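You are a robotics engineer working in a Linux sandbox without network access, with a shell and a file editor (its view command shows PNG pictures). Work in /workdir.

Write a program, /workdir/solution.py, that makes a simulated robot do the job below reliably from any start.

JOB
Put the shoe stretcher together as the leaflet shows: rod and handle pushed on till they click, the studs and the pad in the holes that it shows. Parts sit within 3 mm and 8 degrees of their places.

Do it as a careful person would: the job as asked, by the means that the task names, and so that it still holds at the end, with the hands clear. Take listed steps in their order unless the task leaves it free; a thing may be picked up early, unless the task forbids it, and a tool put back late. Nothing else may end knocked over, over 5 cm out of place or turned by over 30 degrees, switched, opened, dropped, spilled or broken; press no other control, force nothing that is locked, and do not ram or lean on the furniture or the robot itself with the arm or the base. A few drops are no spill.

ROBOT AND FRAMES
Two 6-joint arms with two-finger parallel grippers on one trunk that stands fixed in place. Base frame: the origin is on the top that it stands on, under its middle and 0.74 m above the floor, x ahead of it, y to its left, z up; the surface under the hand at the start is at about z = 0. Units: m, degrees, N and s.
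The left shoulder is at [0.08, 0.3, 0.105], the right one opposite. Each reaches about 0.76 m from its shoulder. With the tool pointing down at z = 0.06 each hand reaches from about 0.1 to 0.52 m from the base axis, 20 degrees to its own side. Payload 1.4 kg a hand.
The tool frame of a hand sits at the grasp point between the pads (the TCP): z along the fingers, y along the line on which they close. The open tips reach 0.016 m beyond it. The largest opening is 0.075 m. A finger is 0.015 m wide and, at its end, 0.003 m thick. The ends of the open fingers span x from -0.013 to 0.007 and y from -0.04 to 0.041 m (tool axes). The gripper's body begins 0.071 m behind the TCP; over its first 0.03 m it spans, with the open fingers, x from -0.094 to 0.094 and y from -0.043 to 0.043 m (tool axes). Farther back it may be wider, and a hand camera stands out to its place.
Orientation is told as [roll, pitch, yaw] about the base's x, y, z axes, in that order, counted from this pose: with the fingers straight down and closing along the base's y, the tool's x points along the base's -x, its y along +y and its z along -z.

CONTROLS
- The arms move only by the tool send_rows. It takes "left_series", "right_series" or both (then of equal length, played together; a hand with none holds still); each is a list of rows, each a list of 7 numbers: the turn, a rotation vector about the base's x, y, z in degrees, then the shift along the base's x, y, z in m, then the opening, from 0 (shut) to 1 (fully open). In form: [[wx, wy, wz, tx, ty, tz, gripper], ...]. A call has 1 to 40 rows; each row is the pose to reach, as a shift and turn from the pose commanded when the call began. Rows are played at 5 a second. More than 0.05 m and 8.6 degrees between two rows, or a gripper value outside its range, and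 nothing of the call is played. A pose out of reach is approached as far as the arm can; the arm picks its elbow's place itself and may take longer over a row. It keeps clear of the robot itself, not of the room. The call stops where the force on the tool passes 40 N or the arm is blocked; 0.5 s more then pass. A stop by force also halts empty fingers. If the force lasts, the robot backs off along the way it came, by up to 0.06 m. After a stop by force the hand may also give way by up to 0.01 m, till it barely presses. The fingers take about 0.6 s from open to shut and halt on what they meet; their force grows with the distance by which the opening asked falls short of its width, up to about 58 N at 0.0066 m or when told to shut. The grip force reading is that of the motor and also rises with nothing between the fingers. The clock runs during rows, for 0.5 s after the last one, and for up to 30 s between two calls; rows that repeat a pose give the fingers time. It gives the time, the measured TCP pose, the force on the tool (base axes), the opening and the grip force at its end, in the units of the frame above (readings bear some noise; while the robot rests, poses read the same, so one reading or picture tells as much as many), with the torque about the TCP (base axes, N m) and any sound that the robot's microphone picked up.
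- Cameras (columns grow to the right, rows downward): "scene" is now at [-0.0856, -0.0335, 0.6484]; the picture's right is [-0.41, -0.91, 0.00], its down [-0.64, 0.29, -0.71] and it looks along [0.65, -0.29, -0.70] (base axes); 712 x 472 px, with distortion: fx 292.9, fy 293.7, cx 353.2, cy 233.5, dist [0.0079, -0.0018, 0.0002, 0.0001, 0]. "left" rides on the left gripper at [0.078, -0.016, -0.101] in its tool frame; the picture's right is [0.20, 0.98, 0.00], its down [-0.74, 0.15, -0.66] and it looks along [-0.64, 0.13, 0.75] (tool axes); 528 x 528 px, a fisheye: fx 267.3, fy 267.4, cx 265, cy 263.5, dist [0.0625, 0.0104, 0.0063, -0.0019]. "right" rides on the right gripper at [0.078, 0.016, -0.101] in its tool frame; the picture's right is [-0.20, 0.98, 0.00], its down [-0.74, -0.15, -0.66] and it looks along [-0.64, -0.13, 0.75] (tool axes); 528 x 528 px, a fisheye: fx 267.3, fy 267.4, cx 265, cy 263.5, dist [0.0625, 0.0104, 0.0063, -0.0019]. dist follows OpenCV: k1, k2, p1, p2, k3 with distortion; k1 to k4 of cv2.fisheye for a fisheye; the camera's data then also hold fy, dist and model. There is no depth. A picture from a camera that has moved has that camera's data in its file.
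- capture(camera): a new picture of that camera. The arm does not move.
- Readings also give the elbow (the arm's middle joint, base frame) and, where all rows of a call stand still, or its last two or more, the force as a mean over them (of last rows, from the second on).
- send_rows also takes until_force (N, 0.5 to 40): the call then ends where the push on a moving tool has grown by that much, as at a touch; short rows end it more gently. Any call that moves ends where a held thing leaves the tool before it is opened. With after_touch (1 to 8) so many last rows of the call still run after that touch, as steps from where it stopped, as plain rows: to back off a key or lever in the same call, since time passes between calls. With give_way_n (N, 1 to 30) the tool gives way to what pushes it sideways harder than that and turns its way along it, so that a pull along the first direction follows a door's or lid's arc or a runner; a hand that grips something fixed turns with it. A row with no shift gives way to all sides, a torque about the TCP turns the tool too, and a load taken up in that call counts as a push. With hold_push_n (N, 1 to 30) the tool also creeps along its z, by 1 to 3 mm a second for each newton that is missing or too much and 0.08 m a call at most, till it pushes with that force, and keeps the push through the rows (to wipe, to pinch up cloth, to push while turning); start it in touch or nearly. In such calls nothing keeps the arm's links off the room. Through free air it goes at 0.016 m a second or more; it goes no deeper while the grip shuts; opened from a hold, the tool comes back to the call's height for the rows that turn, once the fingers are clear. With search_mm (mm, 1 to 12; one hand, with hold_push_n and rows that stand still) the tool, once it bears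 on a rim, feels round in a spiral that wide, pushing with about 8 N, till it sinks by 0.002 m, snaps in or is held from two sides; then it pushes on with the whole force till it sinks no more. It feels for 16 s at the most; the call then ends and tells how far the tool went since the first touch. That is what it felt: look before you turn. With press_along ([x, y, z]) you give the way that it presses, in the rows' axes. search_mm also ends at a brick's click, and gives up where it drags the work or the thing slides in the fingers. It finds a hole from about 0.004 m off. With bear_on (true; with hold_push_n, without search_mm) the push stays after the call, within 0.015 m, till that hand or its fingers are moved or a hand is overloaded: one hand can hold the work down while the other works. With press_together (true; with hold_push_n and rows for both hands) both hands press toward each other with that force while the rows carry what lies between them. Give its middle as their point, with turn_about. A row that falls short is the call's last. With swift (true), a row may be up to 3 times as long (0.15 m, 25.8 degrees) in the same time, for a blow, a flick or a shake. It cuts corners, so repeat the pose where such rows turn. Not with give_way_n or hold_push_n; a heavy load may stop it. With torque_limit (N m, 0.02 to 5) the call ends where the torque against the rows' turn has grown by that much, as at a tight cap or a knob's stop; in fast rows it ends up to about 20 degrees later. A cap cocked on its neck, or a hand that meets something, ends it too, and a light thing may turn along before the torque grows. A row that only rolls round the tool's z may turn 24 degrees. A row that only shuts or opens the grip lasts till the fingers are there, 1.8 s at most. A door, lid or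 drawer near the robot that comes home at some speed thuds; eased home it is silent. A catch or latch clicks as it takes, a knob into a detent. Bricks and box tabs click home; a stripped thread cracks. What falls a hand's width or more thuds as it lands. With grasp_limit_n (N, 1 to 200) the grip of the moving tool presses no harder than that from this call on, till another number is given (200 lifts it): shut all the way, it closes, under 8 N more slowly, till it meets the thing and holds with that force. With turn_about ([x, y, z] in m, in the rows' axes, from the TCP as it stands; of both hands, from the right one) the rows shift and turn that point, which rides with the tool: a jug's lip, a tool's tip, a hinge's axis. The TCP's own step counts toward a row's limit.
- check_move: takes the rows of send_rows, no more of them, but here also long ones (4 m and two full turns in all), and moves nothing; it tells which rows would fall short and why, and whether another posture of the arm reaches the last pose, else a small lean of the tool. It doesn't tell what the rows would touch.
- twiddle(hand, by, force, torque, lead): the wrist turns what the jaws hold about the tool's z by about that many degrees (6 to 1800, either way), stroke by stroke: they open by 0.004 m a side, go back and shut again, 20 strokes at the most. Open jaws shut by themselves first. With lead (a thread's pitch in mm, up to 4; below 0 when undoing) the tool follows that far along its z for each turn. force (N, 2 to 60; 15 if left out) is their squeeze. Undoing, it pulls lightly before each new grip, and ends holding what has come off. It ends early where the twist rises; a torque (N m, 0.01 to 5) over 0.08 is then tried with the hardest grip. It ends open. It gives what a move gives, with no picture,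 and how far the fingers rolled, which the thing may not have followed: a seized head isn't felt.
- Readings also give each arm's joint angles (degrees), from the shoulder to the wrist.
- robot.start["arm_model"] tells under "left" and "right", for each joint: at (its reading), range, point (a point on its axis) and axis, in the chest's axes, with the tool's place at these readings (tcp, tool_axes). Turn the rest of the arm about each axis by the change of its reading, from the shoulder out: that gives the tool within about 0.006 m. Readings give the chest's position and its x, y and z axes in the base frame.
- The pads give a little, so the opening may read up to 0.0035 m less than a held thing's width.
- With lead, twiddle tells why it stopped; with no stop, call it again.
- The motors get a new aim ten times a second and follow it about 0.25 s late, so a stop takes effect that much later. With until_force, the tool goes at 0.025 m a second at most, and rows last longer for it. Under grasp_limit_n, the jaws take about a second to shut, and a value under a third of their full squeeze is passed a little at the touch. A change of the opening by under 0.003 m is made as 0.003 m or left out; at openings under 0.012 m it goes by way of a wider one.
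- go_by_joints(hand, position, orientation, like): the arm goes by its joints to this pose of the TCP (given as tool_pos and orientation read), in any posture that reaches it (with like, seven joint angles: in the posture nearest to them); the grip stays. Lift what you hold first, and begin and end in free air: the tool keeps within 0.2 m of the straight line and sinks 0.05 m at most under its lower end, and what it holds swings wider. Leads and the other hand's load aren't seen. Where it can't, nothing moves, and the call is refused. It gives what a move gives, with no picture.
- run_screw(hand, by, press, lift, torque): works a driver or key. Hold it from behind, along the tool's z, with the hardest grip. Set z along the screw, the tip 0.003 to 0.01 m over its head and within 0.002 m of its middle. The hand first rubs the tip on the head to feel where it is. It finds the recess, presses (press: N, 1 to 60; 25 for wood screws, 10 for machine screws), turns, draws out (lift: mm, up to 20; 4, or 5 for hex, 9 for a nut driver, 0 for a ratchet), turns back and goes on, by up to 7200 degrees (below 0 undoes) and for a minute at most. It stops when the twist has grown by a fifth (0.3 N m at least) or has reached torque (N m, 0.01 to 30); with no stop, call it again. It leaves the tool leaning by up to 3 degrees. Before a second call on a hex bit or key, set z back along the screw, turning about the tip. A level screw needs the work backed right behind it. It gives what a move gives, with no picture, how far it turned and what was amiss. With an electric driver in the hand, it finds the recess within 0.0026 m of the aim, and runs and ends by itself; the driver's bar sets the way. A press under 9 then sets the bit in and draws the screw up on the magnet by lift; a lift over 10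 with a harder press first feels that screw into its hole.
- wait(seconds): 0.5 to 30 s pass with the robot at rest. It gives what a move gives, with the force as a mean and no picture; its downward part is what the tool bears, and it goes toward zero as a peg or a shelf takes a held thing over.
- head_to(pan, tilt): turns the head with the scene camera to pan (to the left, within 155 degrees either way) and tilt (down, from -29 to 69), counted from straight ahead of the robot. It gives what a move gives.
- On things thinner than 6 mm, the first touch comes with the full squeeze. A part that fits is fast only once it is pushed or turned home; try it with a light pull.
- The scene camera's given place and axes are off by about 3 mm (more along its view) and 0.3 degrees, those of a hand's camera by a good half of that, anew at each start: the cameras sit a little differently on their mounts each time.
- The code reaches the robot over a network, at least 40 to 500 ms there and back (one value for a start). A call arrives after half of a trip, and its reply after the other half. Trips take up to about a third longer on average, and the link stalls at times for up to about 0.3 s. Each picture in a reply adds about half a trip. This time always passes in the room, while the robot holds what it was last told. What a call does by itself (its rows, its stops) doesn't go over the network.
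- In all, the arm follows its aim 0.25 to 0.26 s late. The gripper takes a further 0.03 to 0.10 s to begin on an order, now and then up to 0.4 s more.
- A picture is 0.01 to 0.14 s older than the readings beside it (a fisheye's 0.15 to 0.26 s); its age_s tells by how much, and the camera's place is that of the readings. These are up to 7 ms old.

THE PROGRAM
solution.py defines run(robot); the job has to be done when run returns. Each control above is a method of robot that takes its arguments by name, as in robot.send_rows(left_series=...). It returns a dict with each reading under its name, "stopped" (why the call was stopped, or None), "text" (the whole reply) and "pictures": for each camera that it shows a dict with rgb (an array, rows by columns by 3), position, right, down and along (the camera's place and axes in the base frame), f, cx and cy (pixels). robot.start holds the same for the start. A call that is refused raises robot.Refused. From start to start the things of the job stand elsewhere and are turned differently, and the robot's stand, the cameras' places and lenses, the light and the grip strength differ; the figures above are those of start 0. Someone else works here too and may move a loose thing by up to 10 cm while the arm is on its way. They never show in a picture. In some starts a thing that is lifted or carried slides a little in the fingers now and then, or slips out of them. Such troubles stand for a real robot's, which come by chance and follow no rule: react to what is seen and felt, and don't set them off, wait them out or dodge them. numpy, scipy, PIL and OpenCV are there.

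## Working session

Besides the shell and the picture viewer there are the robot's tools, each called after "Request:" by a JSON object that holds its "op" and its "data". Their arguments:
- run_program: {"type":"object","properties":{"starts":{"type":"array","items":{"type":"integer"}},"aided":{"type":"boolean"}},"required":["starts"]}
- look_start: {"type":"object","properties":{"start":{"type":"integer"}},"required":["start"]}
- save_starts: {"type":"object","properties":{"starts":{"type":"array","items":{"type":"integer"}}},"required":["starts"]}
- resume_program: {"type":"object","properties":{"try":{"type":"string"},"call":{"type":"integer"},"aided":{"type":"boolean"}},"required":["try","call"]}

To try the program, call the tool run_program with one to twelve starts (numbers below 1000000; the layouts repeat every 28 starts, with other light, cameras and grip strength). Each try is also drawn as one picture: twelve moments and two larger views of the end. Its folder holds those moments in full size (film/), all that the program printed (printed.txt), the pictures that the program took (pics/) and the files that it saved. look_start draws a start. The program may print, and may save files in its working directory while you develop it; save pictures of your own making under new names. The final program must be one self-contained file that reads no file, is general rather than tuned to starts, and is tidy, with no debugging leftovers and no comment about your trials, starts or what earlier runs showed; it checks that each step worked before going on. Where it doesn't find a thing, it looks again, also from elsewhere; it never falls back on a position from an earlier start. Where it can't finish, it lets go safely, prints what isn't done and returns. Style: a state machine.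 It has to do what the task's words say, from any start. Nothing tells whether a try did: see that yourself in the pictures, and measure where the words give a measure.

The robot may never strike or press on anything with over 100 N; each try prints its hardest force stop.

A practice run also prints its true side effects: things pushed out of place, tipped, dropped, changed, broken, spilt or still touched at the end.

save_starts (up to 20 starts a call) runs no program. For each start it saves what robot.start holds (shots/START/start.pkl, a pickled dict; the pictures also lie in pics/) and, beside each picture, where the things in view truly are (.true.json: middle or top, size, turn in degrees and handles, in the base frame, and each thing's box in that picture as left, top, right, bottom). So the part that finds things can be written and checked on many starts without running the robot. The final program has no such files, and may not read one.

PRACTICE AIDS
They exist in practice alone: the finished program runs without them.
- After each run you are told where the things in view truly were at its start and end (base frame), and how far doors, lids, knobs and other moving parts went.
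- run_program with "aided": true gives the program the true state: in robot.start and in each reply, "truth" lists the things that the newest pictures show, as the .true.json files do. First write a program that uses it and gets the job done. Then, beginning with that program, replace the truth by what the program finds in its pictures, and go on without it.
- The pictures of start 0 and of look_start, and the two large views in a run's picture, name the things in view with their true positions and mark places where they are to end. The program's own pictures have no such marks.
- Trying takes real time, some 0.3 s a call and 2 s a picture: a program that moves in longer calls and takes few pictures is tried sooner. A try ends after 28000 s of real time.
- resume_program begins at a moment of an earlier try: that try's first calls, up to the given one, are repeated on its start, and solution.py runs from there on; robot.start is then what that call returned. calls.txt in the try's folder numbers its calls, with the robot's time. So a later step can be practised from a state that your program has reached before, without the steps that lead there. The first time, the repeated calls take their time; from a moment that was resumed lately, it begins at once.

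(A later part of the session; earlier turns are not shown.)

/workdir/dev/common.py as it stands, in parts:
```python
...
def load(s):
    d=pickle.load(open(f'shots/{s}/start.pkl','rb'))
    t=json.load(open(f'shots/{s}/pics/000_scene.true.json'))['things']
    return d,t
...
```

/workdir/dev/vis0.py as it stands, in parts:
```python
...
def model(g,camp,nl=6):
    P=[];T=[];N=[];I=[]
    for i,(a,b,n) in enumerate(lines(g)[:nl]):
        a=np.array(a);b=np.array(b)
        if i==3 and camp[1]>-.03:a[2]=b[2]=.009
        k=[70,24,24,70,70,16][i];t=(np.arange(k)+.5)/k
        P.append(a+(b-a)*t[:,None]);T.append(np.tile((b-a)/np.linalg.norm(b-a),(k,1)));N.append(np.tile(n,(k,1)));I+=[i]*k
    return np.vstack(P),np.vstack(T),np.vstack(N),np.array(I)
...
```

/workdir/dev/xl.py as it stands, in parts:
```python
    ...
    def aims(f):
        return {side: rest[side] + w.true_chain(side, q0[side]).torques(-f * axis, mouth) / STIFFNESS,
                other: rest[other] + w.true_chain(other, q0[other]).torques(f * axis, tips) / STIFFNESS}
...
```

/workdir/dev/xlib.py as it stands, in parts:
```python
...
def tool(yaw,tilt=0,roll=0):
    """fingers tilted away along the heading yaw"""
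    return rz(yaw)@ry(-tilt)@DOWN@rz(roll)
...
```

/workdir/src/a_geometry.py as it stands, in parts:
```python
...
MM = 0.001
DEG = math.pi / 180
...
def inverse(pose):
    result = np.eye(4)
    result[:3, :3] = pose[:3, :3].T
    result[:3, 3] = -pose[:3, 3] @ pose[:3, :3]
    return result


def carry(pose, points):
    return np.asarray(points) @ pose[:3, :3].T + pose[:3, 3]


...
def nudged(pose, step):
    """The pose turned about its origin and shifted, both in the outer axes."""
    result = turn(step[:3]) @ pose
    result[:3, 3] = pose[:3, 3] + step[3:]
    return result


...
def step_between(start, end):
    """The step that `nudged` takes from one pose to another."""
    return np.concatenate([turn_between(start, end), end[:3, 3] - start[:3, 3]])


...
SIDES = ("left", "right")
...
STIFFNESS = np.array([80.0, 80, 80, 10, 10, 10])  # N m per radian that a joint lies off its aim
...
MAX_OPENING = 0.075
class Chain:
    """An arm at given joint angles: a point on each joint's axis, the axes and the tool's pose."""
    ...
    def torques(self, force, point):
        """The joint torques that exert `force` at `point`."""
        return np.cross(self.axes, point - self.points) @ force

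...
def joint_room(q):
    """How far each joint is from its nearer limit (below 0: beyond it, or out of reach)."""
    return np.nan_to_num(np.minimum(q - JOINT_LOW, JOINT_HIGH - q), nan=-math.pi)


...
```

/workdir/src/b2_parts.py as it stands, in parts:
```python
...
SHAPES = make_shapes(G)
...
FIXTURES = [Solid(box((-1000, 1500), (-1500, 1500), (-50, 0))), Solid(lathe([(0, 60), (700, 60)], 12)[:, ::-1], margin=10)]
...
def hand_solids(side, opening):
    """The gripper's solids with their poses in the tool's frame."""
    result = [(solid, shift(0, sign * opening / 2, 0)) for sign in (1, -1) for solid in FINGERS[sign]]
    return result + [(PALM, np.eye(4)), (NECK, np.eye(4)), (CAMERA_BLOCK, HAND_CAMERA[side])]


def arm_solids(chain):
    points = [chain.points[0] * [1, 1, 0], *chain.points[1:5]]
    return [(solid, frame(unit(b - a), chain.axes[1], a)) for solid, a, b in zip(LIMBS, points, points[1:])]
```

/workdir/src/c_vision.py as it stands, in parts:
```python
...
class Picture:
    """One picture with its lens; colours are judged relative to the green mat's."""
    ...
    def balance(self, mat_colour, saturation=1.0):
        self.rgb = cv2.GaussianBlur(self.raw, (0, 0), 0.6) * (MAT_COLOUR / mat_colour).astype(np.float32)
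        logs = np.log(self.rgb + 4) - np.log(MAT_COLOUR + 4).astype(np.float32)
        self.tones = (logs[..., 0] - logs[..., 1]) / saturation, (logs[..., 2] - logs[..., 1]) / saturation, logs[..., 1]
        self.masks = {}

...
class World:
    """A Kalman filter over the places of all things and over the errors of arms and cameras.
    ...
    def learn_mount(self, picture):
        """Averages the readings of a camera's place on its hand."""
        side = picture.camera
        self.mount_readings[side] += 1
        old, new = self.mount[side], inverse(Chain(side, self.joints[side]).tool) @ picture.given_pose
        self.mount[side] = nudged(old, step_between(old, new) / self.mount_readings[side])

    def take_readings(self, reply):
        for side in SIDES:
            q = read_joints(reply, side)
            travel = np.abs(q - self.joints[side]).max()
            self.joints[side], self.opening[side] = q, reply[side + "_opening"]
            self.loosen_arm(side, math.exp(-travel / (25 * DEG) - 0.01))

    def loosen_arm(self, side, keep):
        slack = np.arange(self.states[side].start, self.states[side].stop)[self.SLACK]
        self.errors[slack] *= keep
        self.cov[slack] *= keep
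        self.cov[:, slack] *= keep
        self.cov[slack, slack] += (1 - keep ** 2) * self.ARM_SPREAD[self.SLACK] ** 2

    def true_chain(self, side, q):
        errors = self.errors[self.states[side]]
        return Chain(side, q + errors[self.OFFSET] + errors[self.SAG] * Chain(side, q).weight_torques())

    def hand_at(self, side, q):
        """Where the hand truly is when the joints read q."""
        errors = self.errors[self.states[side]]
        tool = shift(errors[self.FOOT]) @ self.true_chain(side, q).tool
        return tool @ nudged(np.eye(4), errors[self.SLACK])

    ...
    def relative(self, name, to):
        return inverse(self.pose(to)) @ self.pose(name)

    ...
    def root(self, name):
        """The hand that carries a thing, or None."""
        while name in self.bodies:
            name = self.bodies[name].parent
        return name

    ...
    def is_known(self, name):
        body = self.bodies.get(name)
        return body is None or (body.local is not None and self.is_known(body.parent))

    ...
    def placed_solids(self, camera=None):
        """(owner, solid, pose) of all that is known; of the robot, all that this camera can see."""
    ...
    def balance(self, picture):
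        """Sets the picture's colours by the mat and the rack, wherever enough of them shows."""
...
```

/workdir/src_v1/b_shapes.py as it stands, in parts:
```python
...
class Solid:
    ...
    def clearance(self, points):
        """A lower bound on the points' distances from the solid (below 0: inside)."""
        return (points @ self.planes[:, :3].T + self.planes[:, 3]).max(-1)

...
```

View /workdir/v/a.png

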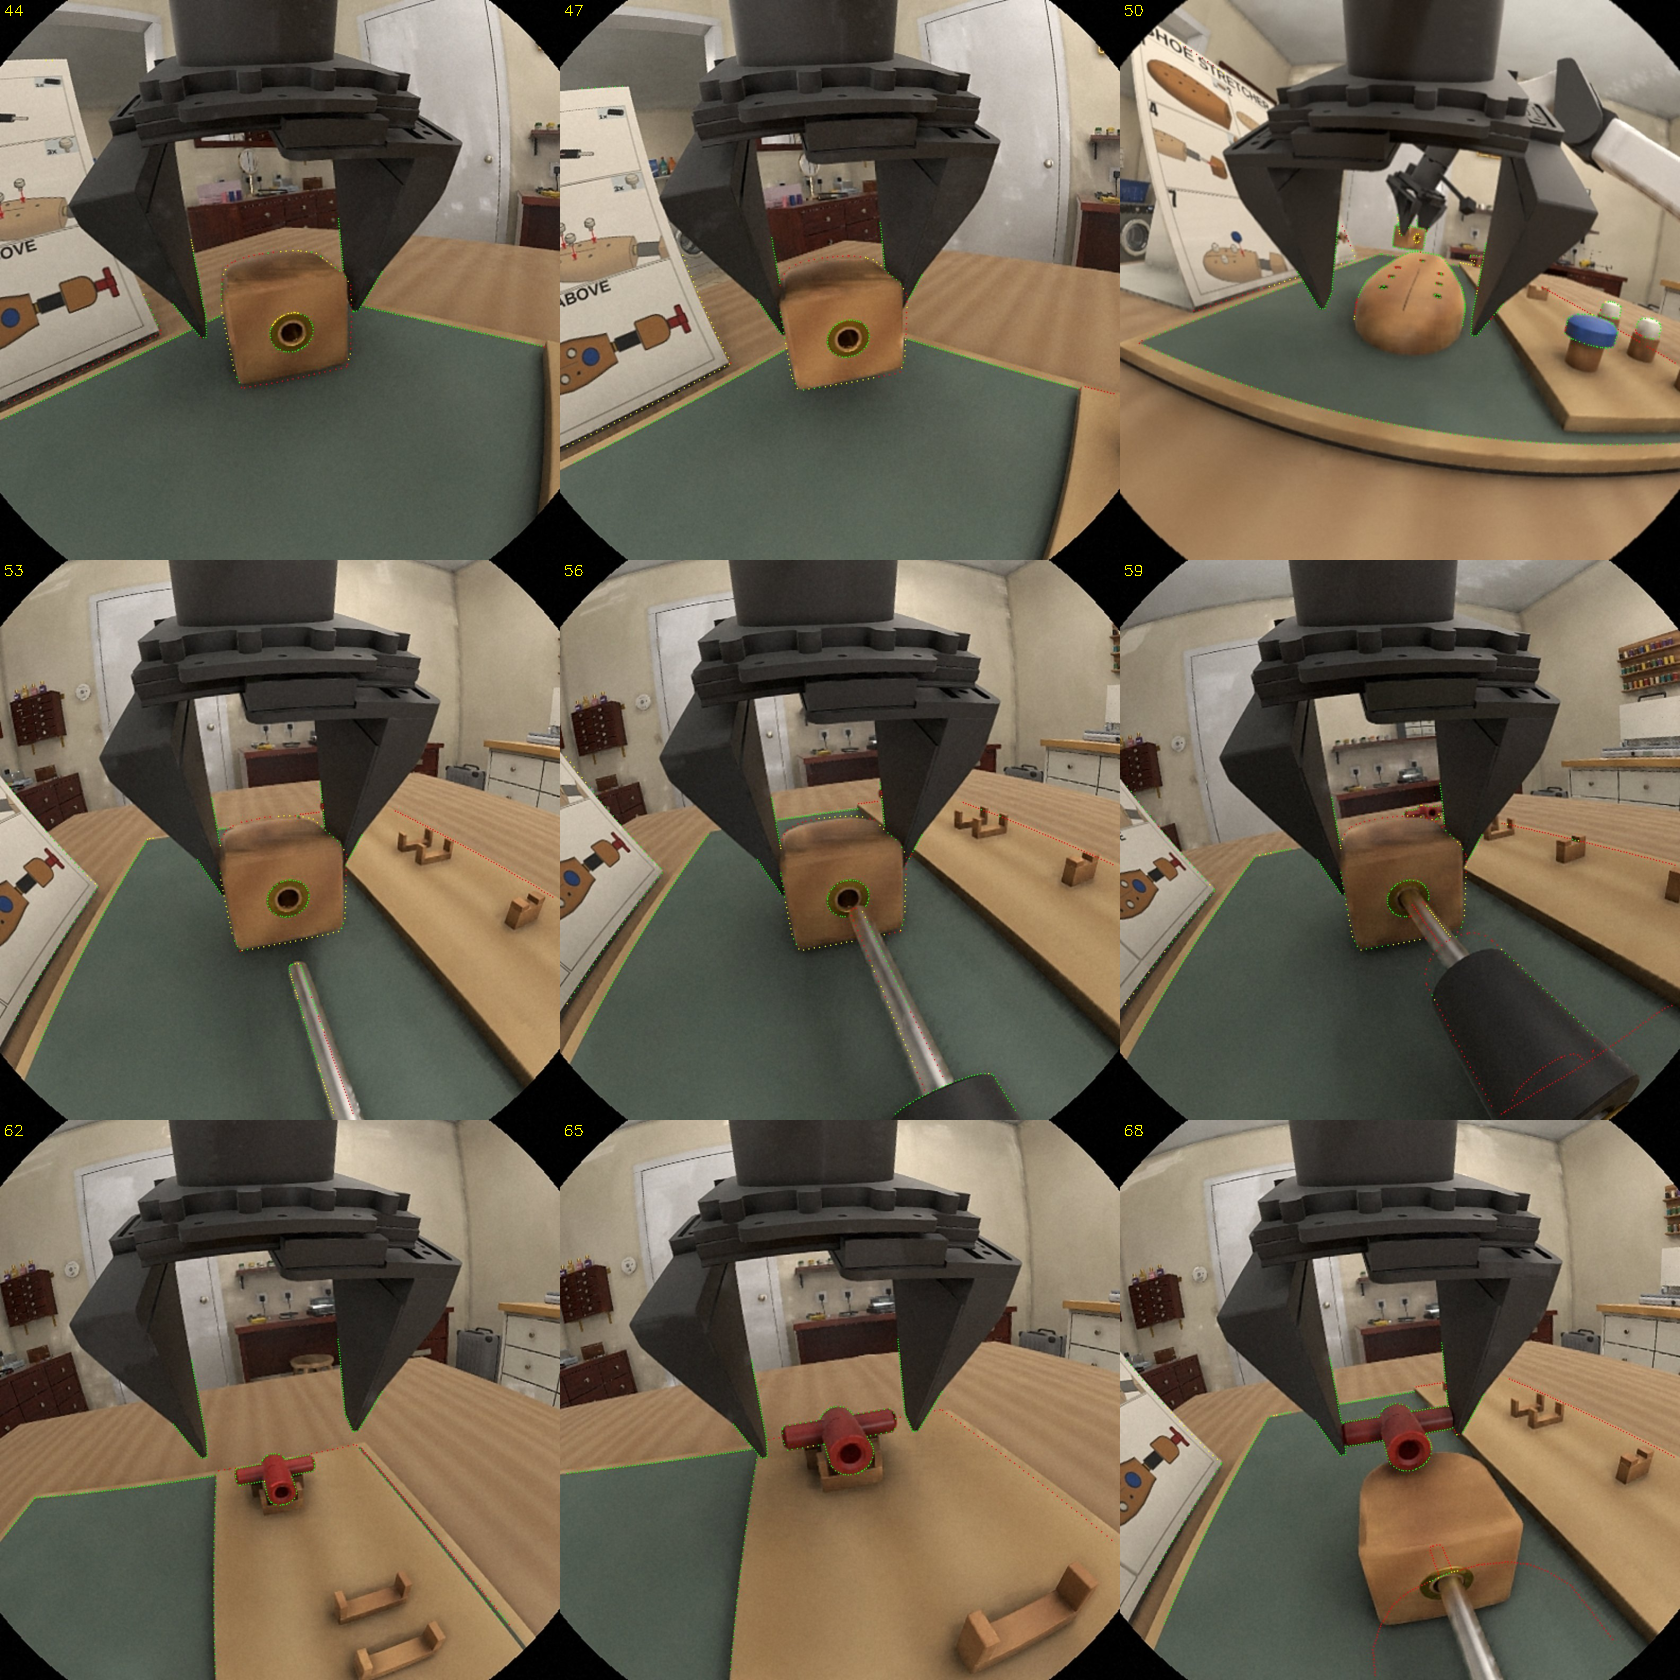

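```bash
cd /workdir && grep -n "stopped=" runs/*/printed.txt | grep -v "stopped=None" | cut -c1-330; grep -n "stopped=None" runs/*/printed.txt | cut -c1-260 | awk -F'stopped=None' '{print $2}' | sed 's/[0-9.]\+/N/g' | sort | uniq -c | sort -rn | head -20; cat dev/x2.py dev/x3.py
```

```text
runs/014_start6/printed.txt:7:   [64] send_rows stopped=stopped in row 6 (left hand): the held thing left the tool; the commanded pose is now the measured one stopped in row 6 (left hand): the held thing left the tool; the commanded pose is now the measured one ["right joints allow a turn about the tool's z of"]
runs/017_start6/printed.txt:91:   [185] send_rows stopped=stopped in row 4 (left hand): the arm was blocked (hand on something outside); the commanded pose is now the measured one stops so far: 1 | stopped in row 4 (left hand): the arm was blocked (hand on something outside); the commanded pose is now the measured one ["left joi
     18  right joints allow a turn about the tool's z of: [N, -N] ["right joints allow a turn about the tool's z of"]
      5  left joints allow a turn about the tool's z of: [N, -N] ["left joints allow a turn about the tool's z of"]
      1  the right tool went since the first touch: [-N, N, N] ["right joints allow a turn about the tool's z of", 'the right tool went since the first touch']
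      1  heard: snap ["left joints allow a turn about the tool's z of", "right joints allow a turn about the tool's z of", 'heard']
def run(robot):
    job = resumed(robot, '/workdir/runs/012_start6/ck_entered.pkl'); w = job.world; rig = job.rig
    q0 = dict(w.joints); axis = w.pose('toe')[:3, 0]; mouth = w.pose('toe')[:3, 3]
    tips = carry(w.pose('left'), TIP_LENGTH * EZ); t0 = {s: w.pose(s) for s in SIDES}
    rest = dict(rig.aim)
    def aims(f):
        return {'right': rest['right'] + w.true_chain('right', q0['right']).torques(-f * axis, mouth) / STIFFNESS,
                'left': rest['left'] + w.true_chain('left', q0['left']).torques(f * axis, tips) / STIFFNESS}
    f0 = 0
    for f in (3, 6, 9, 12, 15, 18, 21, 24, 27, 30, 15, 0):
        n = 1 + int(abs(f - f0) / 1.5)
        fs = list(np.linspace(f0, f, n + 1)[1:]) + [f]; f0 = f
        rig.play({s: [aims(k)[s] for k in fs] for s in SIDES})
        R = w.pose('toe')[:3, :3]
        print(f, *[x for s in ('right', 'left') for x in (s, (w.pose(s)[:3, 3] - t0[s][:3, 3]) @ R / MM, turn_between(t0[s], w.pose(s)) @ R / DEG, np.array(rig.reply[s + '_ft_force']) @ R)])
        if f in (12, 30, 0):
            w.loosen('toe', FLAT); w.loosen_arm('right', .3)
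            job.look('right'); report(job, 'rod', f)
    checkpoint(job, 'pushed')
def run(robot):
    job = resumed(robot, '/workdir/runs/013_start6/ck_pushed.pkl'); w = job.world; rig = job.rig
    unhold(job)
    release(job, 'right', 'rod', None)
    checkpoint(job, 'rod')
    fetch(job, 'right', 'spacer')
    align(job, 'right', 'spacer')
    checkpoint(job, 'aligned')
    for x in (.108, .09, .05, 0):
        rig.glide('right', goal_for(job, 'right', 'spacer', x), .002)
        w.loosen('toe', FLAT)
        job.look('right'); report(job, 'spacer', x); print(tr('spacer'), tr('toe'))
    checkpoint(job, 'entered')
```

```bash
cd /workdir && cut -c1-230 runs/016_start6/printed.txt | tail -45; cut -c1-200 runs/015_start6/printed.txt | tail -30
```

```text
  look 48 [117] right board 0.98/87 rack 0.00/73 leaflet 1.00/49 heel 0.68/123 rod 0.63/113
 at [96.7 -3.2 20.2] tilt [ 0.5 -1.2] err [ 0.1 -7.7  2.1] toe [ 1.2 -6.   0. ] toe on board [-81.6  39.   23.6] -1.2 F [2.1, 0.8, -0.5] [0.8, 0.0, -0.9]
  look 49 [119] right board 1.00/108 rack 0.02/66 leaflet 0.96/48 heel 0.65/115 rod 0.44/77 spacer 1.00/15
 at [89.4 -0.7  3. ] tilt [-0.3  1.2] err [-0.7 -7.4  1.2] toe [ 1.2 -5.9  0.1] toe on board [-81.5  39.1  23.6] -1.1 F [-3.6, -1.8, -0.4] [-0.4, -0.2, 0.2]
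[{'centre': [0.506, -0.246, 0.033], 'yaw': -46.0, 'tilt': 2, 'foot_top_z': [0.009, 0.057]}]
  look 50 [121] right board 1.00/109 rack 0.00/66 leaflet 1.00/49 heel 0.69/111 rod 0.51/76 spacer 1.00/29
 at [87.1  0.1  2.8] tilt [-0.4  1.6] err [-1.1 -7.1  1.2] toe [ 1.  -5.9  0. ] toe on board [-81.7  39.1  23.6] -1.1 F [2.3, 0.7, 2.9] [0.5, -1.2, -0.2]
[{'centre': [0.505, -0.244, 0.033], 'yaw': -47.0, 'tilt': 1, 'foot_top_z': [0.009, 0.057]}]
  look 51 [123] right board 1.00/108 rack 0.02/65 leaflet 1.00/50 heel 0.68/111 rod 0.50/74 spacer 1.00/33
 at [86.   0.4  3.2] tilt [-0.4  1.4] err [-1.  -6.8  1.5] toe [ 0.8 -5.9  0. ] toe on board [-81.9  39.2  23.6] -1.1 F [0.2, -1.0, 2.0] [0.0, 0.2, -0.5]
[{'centre': [0.504, -0.243, 0.033], 'yaw': -47.0, 'tilt': 2, 'foot_top_z': [0.009, 0.057]}]
CHECKPOINT aligned call 123
  look 52 [125] right board 1.00/109 rack 0.02/65 leaflet 1.00/54 heel 0.66/109 rod 0.30/112 spacer 0.95/38 handle 1.00/6
0.066 at [73.4  4.2  2.8] tilt [1.4 1.6] err [-0.7 -7.1  1.4] toe [-0.  -1.9  0.1] toe on board [-82.8  40.8  23.7] -2.9 F [0.4, -2.4, 1.6] [0.3, 0.1, -1.2]
[{'centre': [0.496, -0.232, 0.033], 'yaw': -46.0, 'tilt': 2, 'foot_top_z': [0.009, 0.057]}] [{'centre': [0.34, -0.072, 0.031], 'yaw': 23.0, 'tilt': 90, 'foot_top_z': [0.009, 0.053]}]
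  look 53 [127] right board 1.00/106 rack 0.03/70 leaflet 1.00/56 heel 0.68/111 rod 0.30/54 spacer 0.43/68 handle 1.00/13
0.04 at [47.7  0.9  2.3] tilt [-2.3  2. ] err [-0.8 -6.9  1.3] toe [14.5 -4.9  0.2] toe on board [-83.   40.8  23.8] -0.9 F [-0.2, -1.6, 2.1] [0.6, 0.3, -0.2]
[{'centre': [0.478, -0.213, 0.033], 'yaw': -48.0, 'tilt': 2, 'foot_top_z': [0.009, 0.057]}] [{'centre': [0.33, -0.061, 0.031], 'yaw': -45.0, 'tilt': 90, 'foot_top_z': [0.009, 0.053]}]
  look 54 [129] right board 1.00/107 rack 0.01/67 leaflet 0.94/67 toe 0.10/51 heel 0.62/84 spacer 0.12/69 handle 0.92/12
0 at [8.7 0.6 2.3] tilt [0.2 2. ] err [-1.1 -6.9  1.5] toe [25.6 -2.7  0.1] toe on board [-83.2  43.3  23.6] -1.4 F [-0.1, -1.1, 0.7] [0.7, -0.4, -0.8]
[{'centre': [0.453, -0.183, 0.033], 'yaw': -46.0, 'tilt': 2, 'foot_top_z': [0.009, 0.057]}] [{'centre': [0.323, -0.052, 0.031], 'yaw': -45.0, 'tilt': 90, 'foot_top_z': [0.009, 0.053]}]
  look 55 [132] right board 1.00/110 rack 0.01/70 leaflet 0.98/48 toe 0.02/109 heel 0.86/97 spacer 0.00/43 handle 0.93/27 right 0.92/112
released at [1.8 0.  0.2] tilt [-0.1 -0.3] err [ 2.3 -6.4 -0.2] toe [35.9 -1.1  0.3] toe on board [-73.   44.5  24. ] -1.5 F [0.5, -0.2, -0.4] [0.4, 0.2, -0.5]
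[{'centre': [0.453, -0.183, 0.032], 'yaw': -47.0, 'tilt': 0, 'foot_top_z': [0.009, 0.055]}] [{'centre': [0.323, -0.052, 0.031], 'yaw': 134.0, 'tilt': 90, 'foot_top_z': [0.009, 0.053]}]
CHECKPOINT heel call 132
Traceback (most recent call last):
  File "solution.py", line 1447, in run
    fetch(job, 'right', 'handle')
    ~~~~~^^^^^^^^^^^^^^^^^^^^^^^^
  File "solution.py", line 1399, in fetch
    job.pick(side, name, pick)
    ~~~~~~~~^^^^^^^^^^^^^^^^^^
  File "solution.py", line 1289, in pick
    self.approach(side, lambda: self.lying(name) @ grip)
    ~~~~~~~~~~~~~^^^^^^^^^^^^^^^^^^^^^^^^^^^^^^^^^^^^^^^
  File "solution.py", line 1256, in approach
    rig.travel(side, rig.joints_for(side, backed_off(goal(), HOVER)))
    ~~~~~~~~~~^^^^^^^^^^^^^^^^^^^^^^^^^^^^^^^^^^^^^^^^^^^^^^^^^^^^^^^
  File "solution.py", line 1023, in travel
    raise Trouble(f"no free way for the {side} hand")
<run_path>.Trouble: no free way for the right hand
  look 27 [72] right board 0.99/116 rack 0.91/105 heel 0.55/69 spacer 0.73/48 handle 1.00/34 right 0.94/111
   approach miss [-0.8  0.  -0.3] [ 0.  -0.1  0. ]
   closed 0.0228 50.2
  look 28 [75] right board 0.99/136 rack 0.94/108 heel 0.53/92 spacer 0.95/62
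picked [ 2.  -6.8 -0.5] [{'centre': [0.448, -0.378, 0.057], 'yaw': -45.0, 'tilt': 6, 'foot_top_z': [0.044, 0.071]}]
  look 29 [77] right board 1.00/114 rack 0.00/72 leaflet 1.00/52 heel 0.62/45 rod 0.46/99 spacer 0.92/62
 at [138.6  -0.5  30.9] tilt [-0.   0.4] err [ 3.2 -6.4 -1. ] toe [ 1.9 -6.4 -0.3] toe on board [-72.4  38.7  23.8] -0.8 F [-2.9, -0.1, -0.6] [1.2, -0.3, -1.3]
  look 30 [79] right board 1.00/112 rack 0.00/62 leaflet 1.00/53 rod 0.36/74 spacer 0.59/54
 at [125.5   1.2  -0.9] tilt [ 0.3 -0.1] err [ 3.5 -6.6 -1.1] toe [ 1.8 -6.4 -0.3] toe on board [-72.4  38.8  23.8] -0.8 F [1.5, 0.6, 0.0] [1.2, -0.4, -1.3]
[{'centre': [0.503, -0.238, 0.033], 'yaw': -45.0, 'tilt': 7, 'foot_top_z': [0.019, 0.046]}]
  look 31 [81] right board 1.00/111 rack 0.00/63 leaflet 1.00/51 rod 0.51/78 spacer 0.66/53
 at [120.6  -2.1  -0.1] tilt [-0.4 -0.1] err [ 2.8 -5.7 -0.2] toe [ 1.8 -6.3 -0.3] toe on board [-72.4  38.9  23.8] -0.8 F [-0.2, 0.5, 0.3] [0.0, -0.6, -1.0]
[{'centre': [0.497, -0.238, 0.033], 'yaw': -46.0, 'tilt': 6, 'foot_top_z': [0.02, 0.047]}]
  look 32 [83] right board 1.00/113 rack 0.00/62 leaflet 1.00/53 rod 0.57/77 spacer 0.89/53
 at [120.5  -0.    1.7] tilt [-0.1 -0.1] err [ 2.7 -6.4 -0.4] toe [ 1.8 -6.2 -0.3] toe on board [-72.4  38.9  23.8] -0.8 F [0.2, 0.1, -0.1] [1.3, -1.2, -0.3]
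[{'centre': [0.499, -0.236, 0.035], 'yaw': -46.0, 'tilt': 6, 'foot_top_z': [0.022, 0.049]}]
CHECKPOINT aligned call 83
  look 33 [85] right board 1.00/111 rack 0.00/63 leaflet 1.00/54 rod 0.34/79 spacer 0.70/53
0.108 at [108.4  -1.3   0. ] tilt [-0.3  0.1] err [ 3.3 -5.8 -1. ] toe [ 2.5 -6.8 -0.3] toe on board [-72.4  39.1  23.8] -0.8 F [-0.6, -1.5, -0.9] [0.4, -0.3, -0.9]
[{'centre': [0.489, -0.228, 0.034], 'yaw': -46.0, 'tilt': 7, 'foot_top_z': [0.02, 0.047]}] [{'centre': [0.345, -0.076, 0.031], 'yaw': 63.0, 'tilt': 90, 'foot_top_z': [0.009, 0.053]}]
  look 34 [87] right board 1.00/112 rack 0.00/62 leaflet 1.00/57 rod 0.41/79 spacer 0.64/53
0.09 at [93.6 -1.4 -1.4] tilt [-0.9  0.9] err [ 2.  -5.5 -0.2] toe [ 3.1 -7.5 -0.3] toe on board [-72.4  38.7  23.8] -0.1 F [-0.5, -0.2, 0.2] [0.6, -0.9, -0.7]
[{'centre': [0.48, -0.218, 0.032], 'yaw': -46.0, 'tilt': 7, 'foot_top_z': [0.019, 0.046]}] [{'centre': [0.344, -0.076, 0.031], 'yaw': 134.0, 'tilt': 90, 'foot_top_z': [0.009, 0.054]}]
  look 35 [89] right board 1.00/101 rack 0.00/63 leaflet 1.00/66 toe 0.69/70 rod 0.57/138 spacer 0.62/53
0.05 at [55.5 -1.1  0.3] tilt [0.3 0.1] err [ 3.2 -6.4  0.1] toe [ 2.8 -6.8 -0.3] toe on board [-76.9  38.9  23.8] -0.4 F [-1.7, -1.5, -1.4] [0.4, -0.9, -0.7]
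[{'centre': [0.45, -0.186, 0.033], 'yaw': -45.0, 'tilt': 7, 'foot_top_z': [0.02, 0.047]}] [{'centre': [0.341, -0.073, 0.031], 'yaw': 20.0, 'tilt': 90, 'foot_top_z': [0.009, 0.053]}]
  look 36 [91] right board 1.00/102 rack 0.00/62 leaflet 0.97/66 toe 0.63/115 rod 1.00/35 spacer 0.77/22
0 at [ 1.1 -0.1 -0.3] tilt [0.7 0.6] err [ 3.8 -5.8 -0.6] toe [ 3.4 -5.8  0.1] toe on board [-77.9  38.9  23.7] -1.1 F [-0.3, 0.1, -0.6] [0.6, -0.1, -0.7]
[{'centre': [0.411, -0.146, 0.033], 'yaw': -45.0, 'tilt': 7, 'foot_top_z': [0.019, 0.046]}] [{'centre': [0.34, -0.072, 0.031], 'yaw': 116.0, 'tilt': 90, 'foot_top_z': [0.009, 0.053]}]
CHECKPOINT entered call 91
```

```bash
cd /workdir && cat > src/d_motion.py <<'EOF'


# ---------------------------------------------------------------- moving

OTHER = {"left": "right", "right": "left"}
JOINT_MARGIN = 2 * DEG
ROW_LENGTH, ROW_TURN = 0.035, 6.5 * DEG
TRAVEL_GAP = 0.025
MOST_LEAN = 29 * DEG  # an arm whose joint lies farther off its aim stops as blocked
# A joint sticks anywhere near its aim. Shaking the aim, ever less, leaves the joint in the middle.
SHAKE = np.array([0.6, 1.5, -1.3, 1.2, 1.2, 1.2]) * DEG
FADING = [1, -0.9, 0.8, -0.7, 0.6, -0.52, 0.44, -0.36, 0.28, -0.2, 0.1, 0, 0]


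class Trouble(Exception):
    """A step did not go as planned."""


class Obstacles:
    """All that an arm and its load must not touch."""

    def __init__(self, world, side, ignore=(), extra=()):
        self.world, self.side = world, side
        self.load = [(solid, world.relative(name, side)) for name in world.load(side) if name not in ignore
                     for solid in SHAPES[name] if solid.opaque]
        solids = [(solid, np.eye(4)) for solid in FIXTURES] + list(extra)
        solids += [(solid, pose) for name, solid, pose in world.placed_solids()
                   if solid.opaque and name not in (*ignore, side + " arm") and world.root(name) != side]
        self.planes = [solid.planes @ inverse(pose) - [0, 0, 0, solid.margin] for solid, pose in solids]
        self.probes = [carry(pose, solid.probes) for solid, pose in solids]
        self.margins = [solid.margin for solid, _ in solids]
        self.all_planes = np.vstack(self.planes)
        self.firsts = np.cumsum([0] + [len(planes) for planes in self.planes[:-1]])

    def solids_gap(self, solids, enough):
        """The least distance of the placed solids from the obstacles, or `enough`."""
        centres = np.array([[*carry(pose, solid.centre), 1] for solid, pose in solids])
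        least = np.maximum.reduceat(centres @ self.all_planes.T, self.firsts, axis=1)
        least -= np.array([[solid.radius + solid.margin] for solid, _ in solids])
        result = enough
        for i, j in zip(*np.nonzero(least < enough)):
            solid, pose = solids[i]
            planes = self.planes[j] @ pose
            gap = (solid.probes @ planes[:, :3].T + planes[:, 3]).max(1).min() - solid.margin
            if gap < result + solid.radius:
                inner = solid.clearance(carry(inverse(pose), self.probes[j])).min()
                result = min(result, gap, inner - solid.margin - self.margins[j])
        return result

    def gap(self, q, opening, enough=TRAVEL_GAP):
        """The least distance of the arm, its hand and its load from anything, or `enough`."""
        if joint_room(q).min() < JOINT_MARGIN:
            return -1.0
        hand = self.world.hand_at(self.side, q)
        limbs = arm_solids(self.world.true_chain(self.side, q))
        solids = [(solid, hand @ pose) for solid, pose in hand_solids(self.side, opening) + self.load]
        points = np.vstack([carry(pose, solid.corners) for solid, pose in solids])
        own = min(solid.clearance(carry(inverse(pose), points)).min() for solid, pose in limbs[:2])
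        return min(own + 0.01, self.solids_gap(solids + limbs[2:], enough))


def dense(side, corners, length=ROW_LENGTH, angle=ROW_TURN):
    """Joint angles along straight lines from corner to corner, in short steps; without the first corner."""
    path = []
    for start, end in zip(corners, corners[1:]):
        tools = [Chain(side, q).tool for q in np.linspace(start, end, 7)]
        steps = max(max(np.linalg.norm(step[3:]) / length, np.linalg.norm(step[:3]) / angle)
                    for step in map(step_between, tools, tools[1:]))
        path += list(np.linspace(start, end, 2 + int(6 * steps))[1:])
    return path


def find_route(obstacles, start, goal, opening, dice):
    """Corners of a way that leaves all things more room the farther it is from its ends, or None."""
    side = obstacles.side
    ends = [(Chain(side, q).tool[:3, 3], obstacles.gap(q, opening) - 1.5 * MM) for q in (start, goal)]

    def is_free(corners):
        path = dense(side, corners, 0.015, 5 * DEG)[:-1]
        for i in sorted(range(len(path)), key=lambda i: i % 5):
            place = Chain(side, path[i]).tool[:3, 3]
            need = min(TRAVEL_GAP, *(gap + 0.2 * np.linalg.norm(place - end) for end, gap in ends))
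            if obstacles.gap(path[i], opening, need) < need:
                return False
        return True

    def raised(q, angle):
        return q - angle * np.eye(6)[1]

    if is_free([start, goal]):
        return [start, goal]
    for first, last in ((3, 3), (6, 6), (12, 12), (0, 15), (15, 0), (22, 22)):
        corners = [start, raised(start, first * DEG), raised(goal, last * DEG), goal]
        if is_free(corners):
            return corners
    reached = [[start]], [[goal]]
    for attempt in range(600):
        near, far = reached[attempt % 2], reached[1 - attempt % 2]
        way = near[dice.integers(len(near))]
        corner = way[-1] + dice.normal(0, 18 * DEG, 6) * dice.uniform(0.2, 1.3)
        corner += dice.uniform(0, 0.4) * (far[0][0] - way[-1])
        if obstacles.gap(corner, opening) >= TRAVEL_GAP and is_free([way[-1], corner]):
            near.append(way + [corner])
            for rest in sorted(far, key=lambda other: len(other) + np.abs(other[-1] - corner).sum())[:2]:
                if is_free([corner, rest[-1]]):
                    corners = near[-1] + rest[::-1]
                    return corners[::-1] if attempt % 2 else corners
    return None


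def lean_for(world, side, q, force, point):
    """By how much an arm that stays at q has to be aimed past it to exert `force` at `point`."""
    return world.true_chain(side, q).torques(force, point) / STIFFNESS


def bearable(q, lean):
    return np.abs(lean).max() <= MOST_LEAN and joint_room(q + lean).min() > 0


class Rig:
    """The robot's controls, in terms of the world model.

    aim: the joint angles at which an arm would rest if it touched nothing. lean: by how much it is
    aimed past them to exert a force. width: the opening that tells that a hand still holds its load.
    """

    def __init__(self, robot):
        self.robot, self.world = robot, World(robot.start)
        self.aim = dict(self.world.joints)
        self.lean = {side: np.zeros(6) for side in SIDES}
        self.asked_opening = {side: MAX_OPENING for side in SIDES}
        self.width = {side: 0.0 for side in SIDES}
        self.shakes = {side: 0 for side in SIDES}
        self.clicks = 0
        self.dice = np.random.default_rng(0)

    def call(self, control, **arguments):
        try:
            reply = getattr(self.robot, control)(**arguments)
        except self.robot.Refused as refusal:
            raise Trouble(f"{control} was refused: {refusal}") from None
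        self.world.take_readings(reply)
        self.clicks += any(word in str(reply.get("heard")) for word in ("snap", "click"))
        return reply

    def check_loads(self):
        for side in SIDES:
            if self.world.opening[side] < self.width[side] - 3 * MM:
                raise Trouble(f"the {side} hand has lost its grip")

    def rows(self, side, path):
        start = Chain(side, self.aim[side] + self.lean[side]).tool
        grip = float(np.clip(self.asked_opening[side] / MAX_OPENING, 0, 1))
        steps = [step_between(start, Chain(side, q + self.lean[side]).tool) for q in path]
        return [[*map(float, step[:3] / DEG), *map(float, step[3:]), grip] for step in steps]

    def play(self, paths):
        """Plays paths of joint angles for one arm or both; they follow on the arms' present aims."""
        count = max(map(len, paths.values()))
        paths = {side: list(path) + [path[-1]] * (count - len(path)) for side, path in paths.items()}
        size = 40 if max(np.ptp(path, axis=0).max() for path in paths.values()) < 50 * DEG else 22
        for first in range(0, count, size):
            series = {side + "_series": self.rows(side, path[first:first + size]) for side, path in paths.items()}
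            stopped = self.call("send_rows", **series)["stopped"]
            for side, path in paths.items():
                self.aim[side] = self.world.joints[side] if stopped else path[:first + size][-1]
                self.lean[side] = self.lean[side] * (not stopped)
            if stopped:
                raise Trouble(f"a move was {stopped}")
            self.check_loads()

    def set_opening(self, side, opening):
        self.asked_opening[side], self.width[side] = opening, 0.0
        self.play({side: [self.aim[side]] * 5})

    def exert(self, leans):
        """Changes the arms' leans little by little."""
        rest = {side: self.aim[side] for side in leans}
        count = 2 + int(max(np.abs(leans[side] - self.lean[side]).max() for side in leans) / (2 * DEG))
        ramp = [*np.linspace(0, 1, count)[1:], 1]
        self.play({side: [rest[side] + k * (leans[side] - self.lean[side]) for k in ramp] for side in leans})
        self.aim.update(rest)
        self.lean.update(leans)

    def relax(self, sides=SIDES):
        leaning = [side for side in sides if self.lean[side].any()]
        if leaning:
            self.exert({side: np.zeros(6) for side in leaning})
        for side in leaning:
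            self.world.loosen_arm(side, 0.3)

    def joints_for(self, side, tool):
        q = self.world.joints_for(side, tool)
        if joint_room(q).min() < JOINT_MARGIN / 2:
            raise Trouble(f"the {side} hand can't reach its goal")
        return q

    def travel(self, side, goal):
        """Goes round all things to the joint angles `goal`."""
        opening = self.world.opening[side] if self.width[side] else max(self.world.opening[side], self.asked_opening[side])
        corners = find_route(Obstacles(self.world, side), self.world.joints[side], goal, opening, self.dice)
        if corners is None:
            raise Trouble(f"no free way for the {side} hand")
        self.shakes[side] = 0
        self.play({side: dense(side, [self.aim[side]] + corners[1:]) + [goal] * 3})

    def line(self, side, tool, step=0.012):
        """The path along which the hand goes straight from its aim to a pose."""
        start = self.world.hand_at(side, self.aim[side])
        way = step_between(start, tool)
        count = 1 + int(max(np.linalg.norm(way[:3]) / (4 * DEG), np.linalg.norm(way[3:]) / step))
        return [self.joints_for(side, nudged(start, way * (i + 1) / count)) for i in range(count)]

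    def move(self, side, tool, step=0.012):
        path = self.line(side, tool, step)
        self.play({side: path + path[-1:] * 2})

    def settle(self, side, tool, strength=1.0):
        """Goes straight to a pose, shakes the joints into place and learns how far they rest off their aims."""
        path = self.line(side, tool)
        self.shakes[side] = 1 if len(path) > 2 else self.shakes[side] + 1
        self.play({side: path + [path[-1] + k * strength * SHAKE for k in FADING]})
        self.aim[side] = self.aim[side] + (self.world.joints[side] - self.aim[side]) * max(1 / self.shakes[side], 0.33)

    def glide(self, side, tool, step=1.5 * MM, strength=0.8):
        """Goes slowly straight to a pose; the shaking keeps the joints from sticking and parts from jamming."""
        path = self.line(side, tool, step)
        shaken = [q + (-1) ** (len(path) - i) * strength * SHAKE for i, q in enumerate(path)]
        self.play({side: shaken + [path[-1] + k * strength * SHAKE for k in FADING[2:]]})

    def capture(self, camera):
        picture = Picture(camera, self.call("capture", camera=camera)["pictures"][camera])
        if camera in SIDES:
            self.world.learn_mount(picture)
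        if self.world.is_known("board"):
            self.world.balance(picture)
        return picture
EOF
python3 - <<'EOF'
import pickle
p=pickle.load(open('/workdir/runs/017_start6/p060.pkl','rb'))
print({k:(v if k not in('pictures','truth','text') else '..') for k,v in p['reply'].items()})
print(p['reply']['text'][:1500])
EOF
```

```text
{'stopped': None, 'text': '..', 'taken': '', 'truth': '..', 'pictures': '..'}
taken
```

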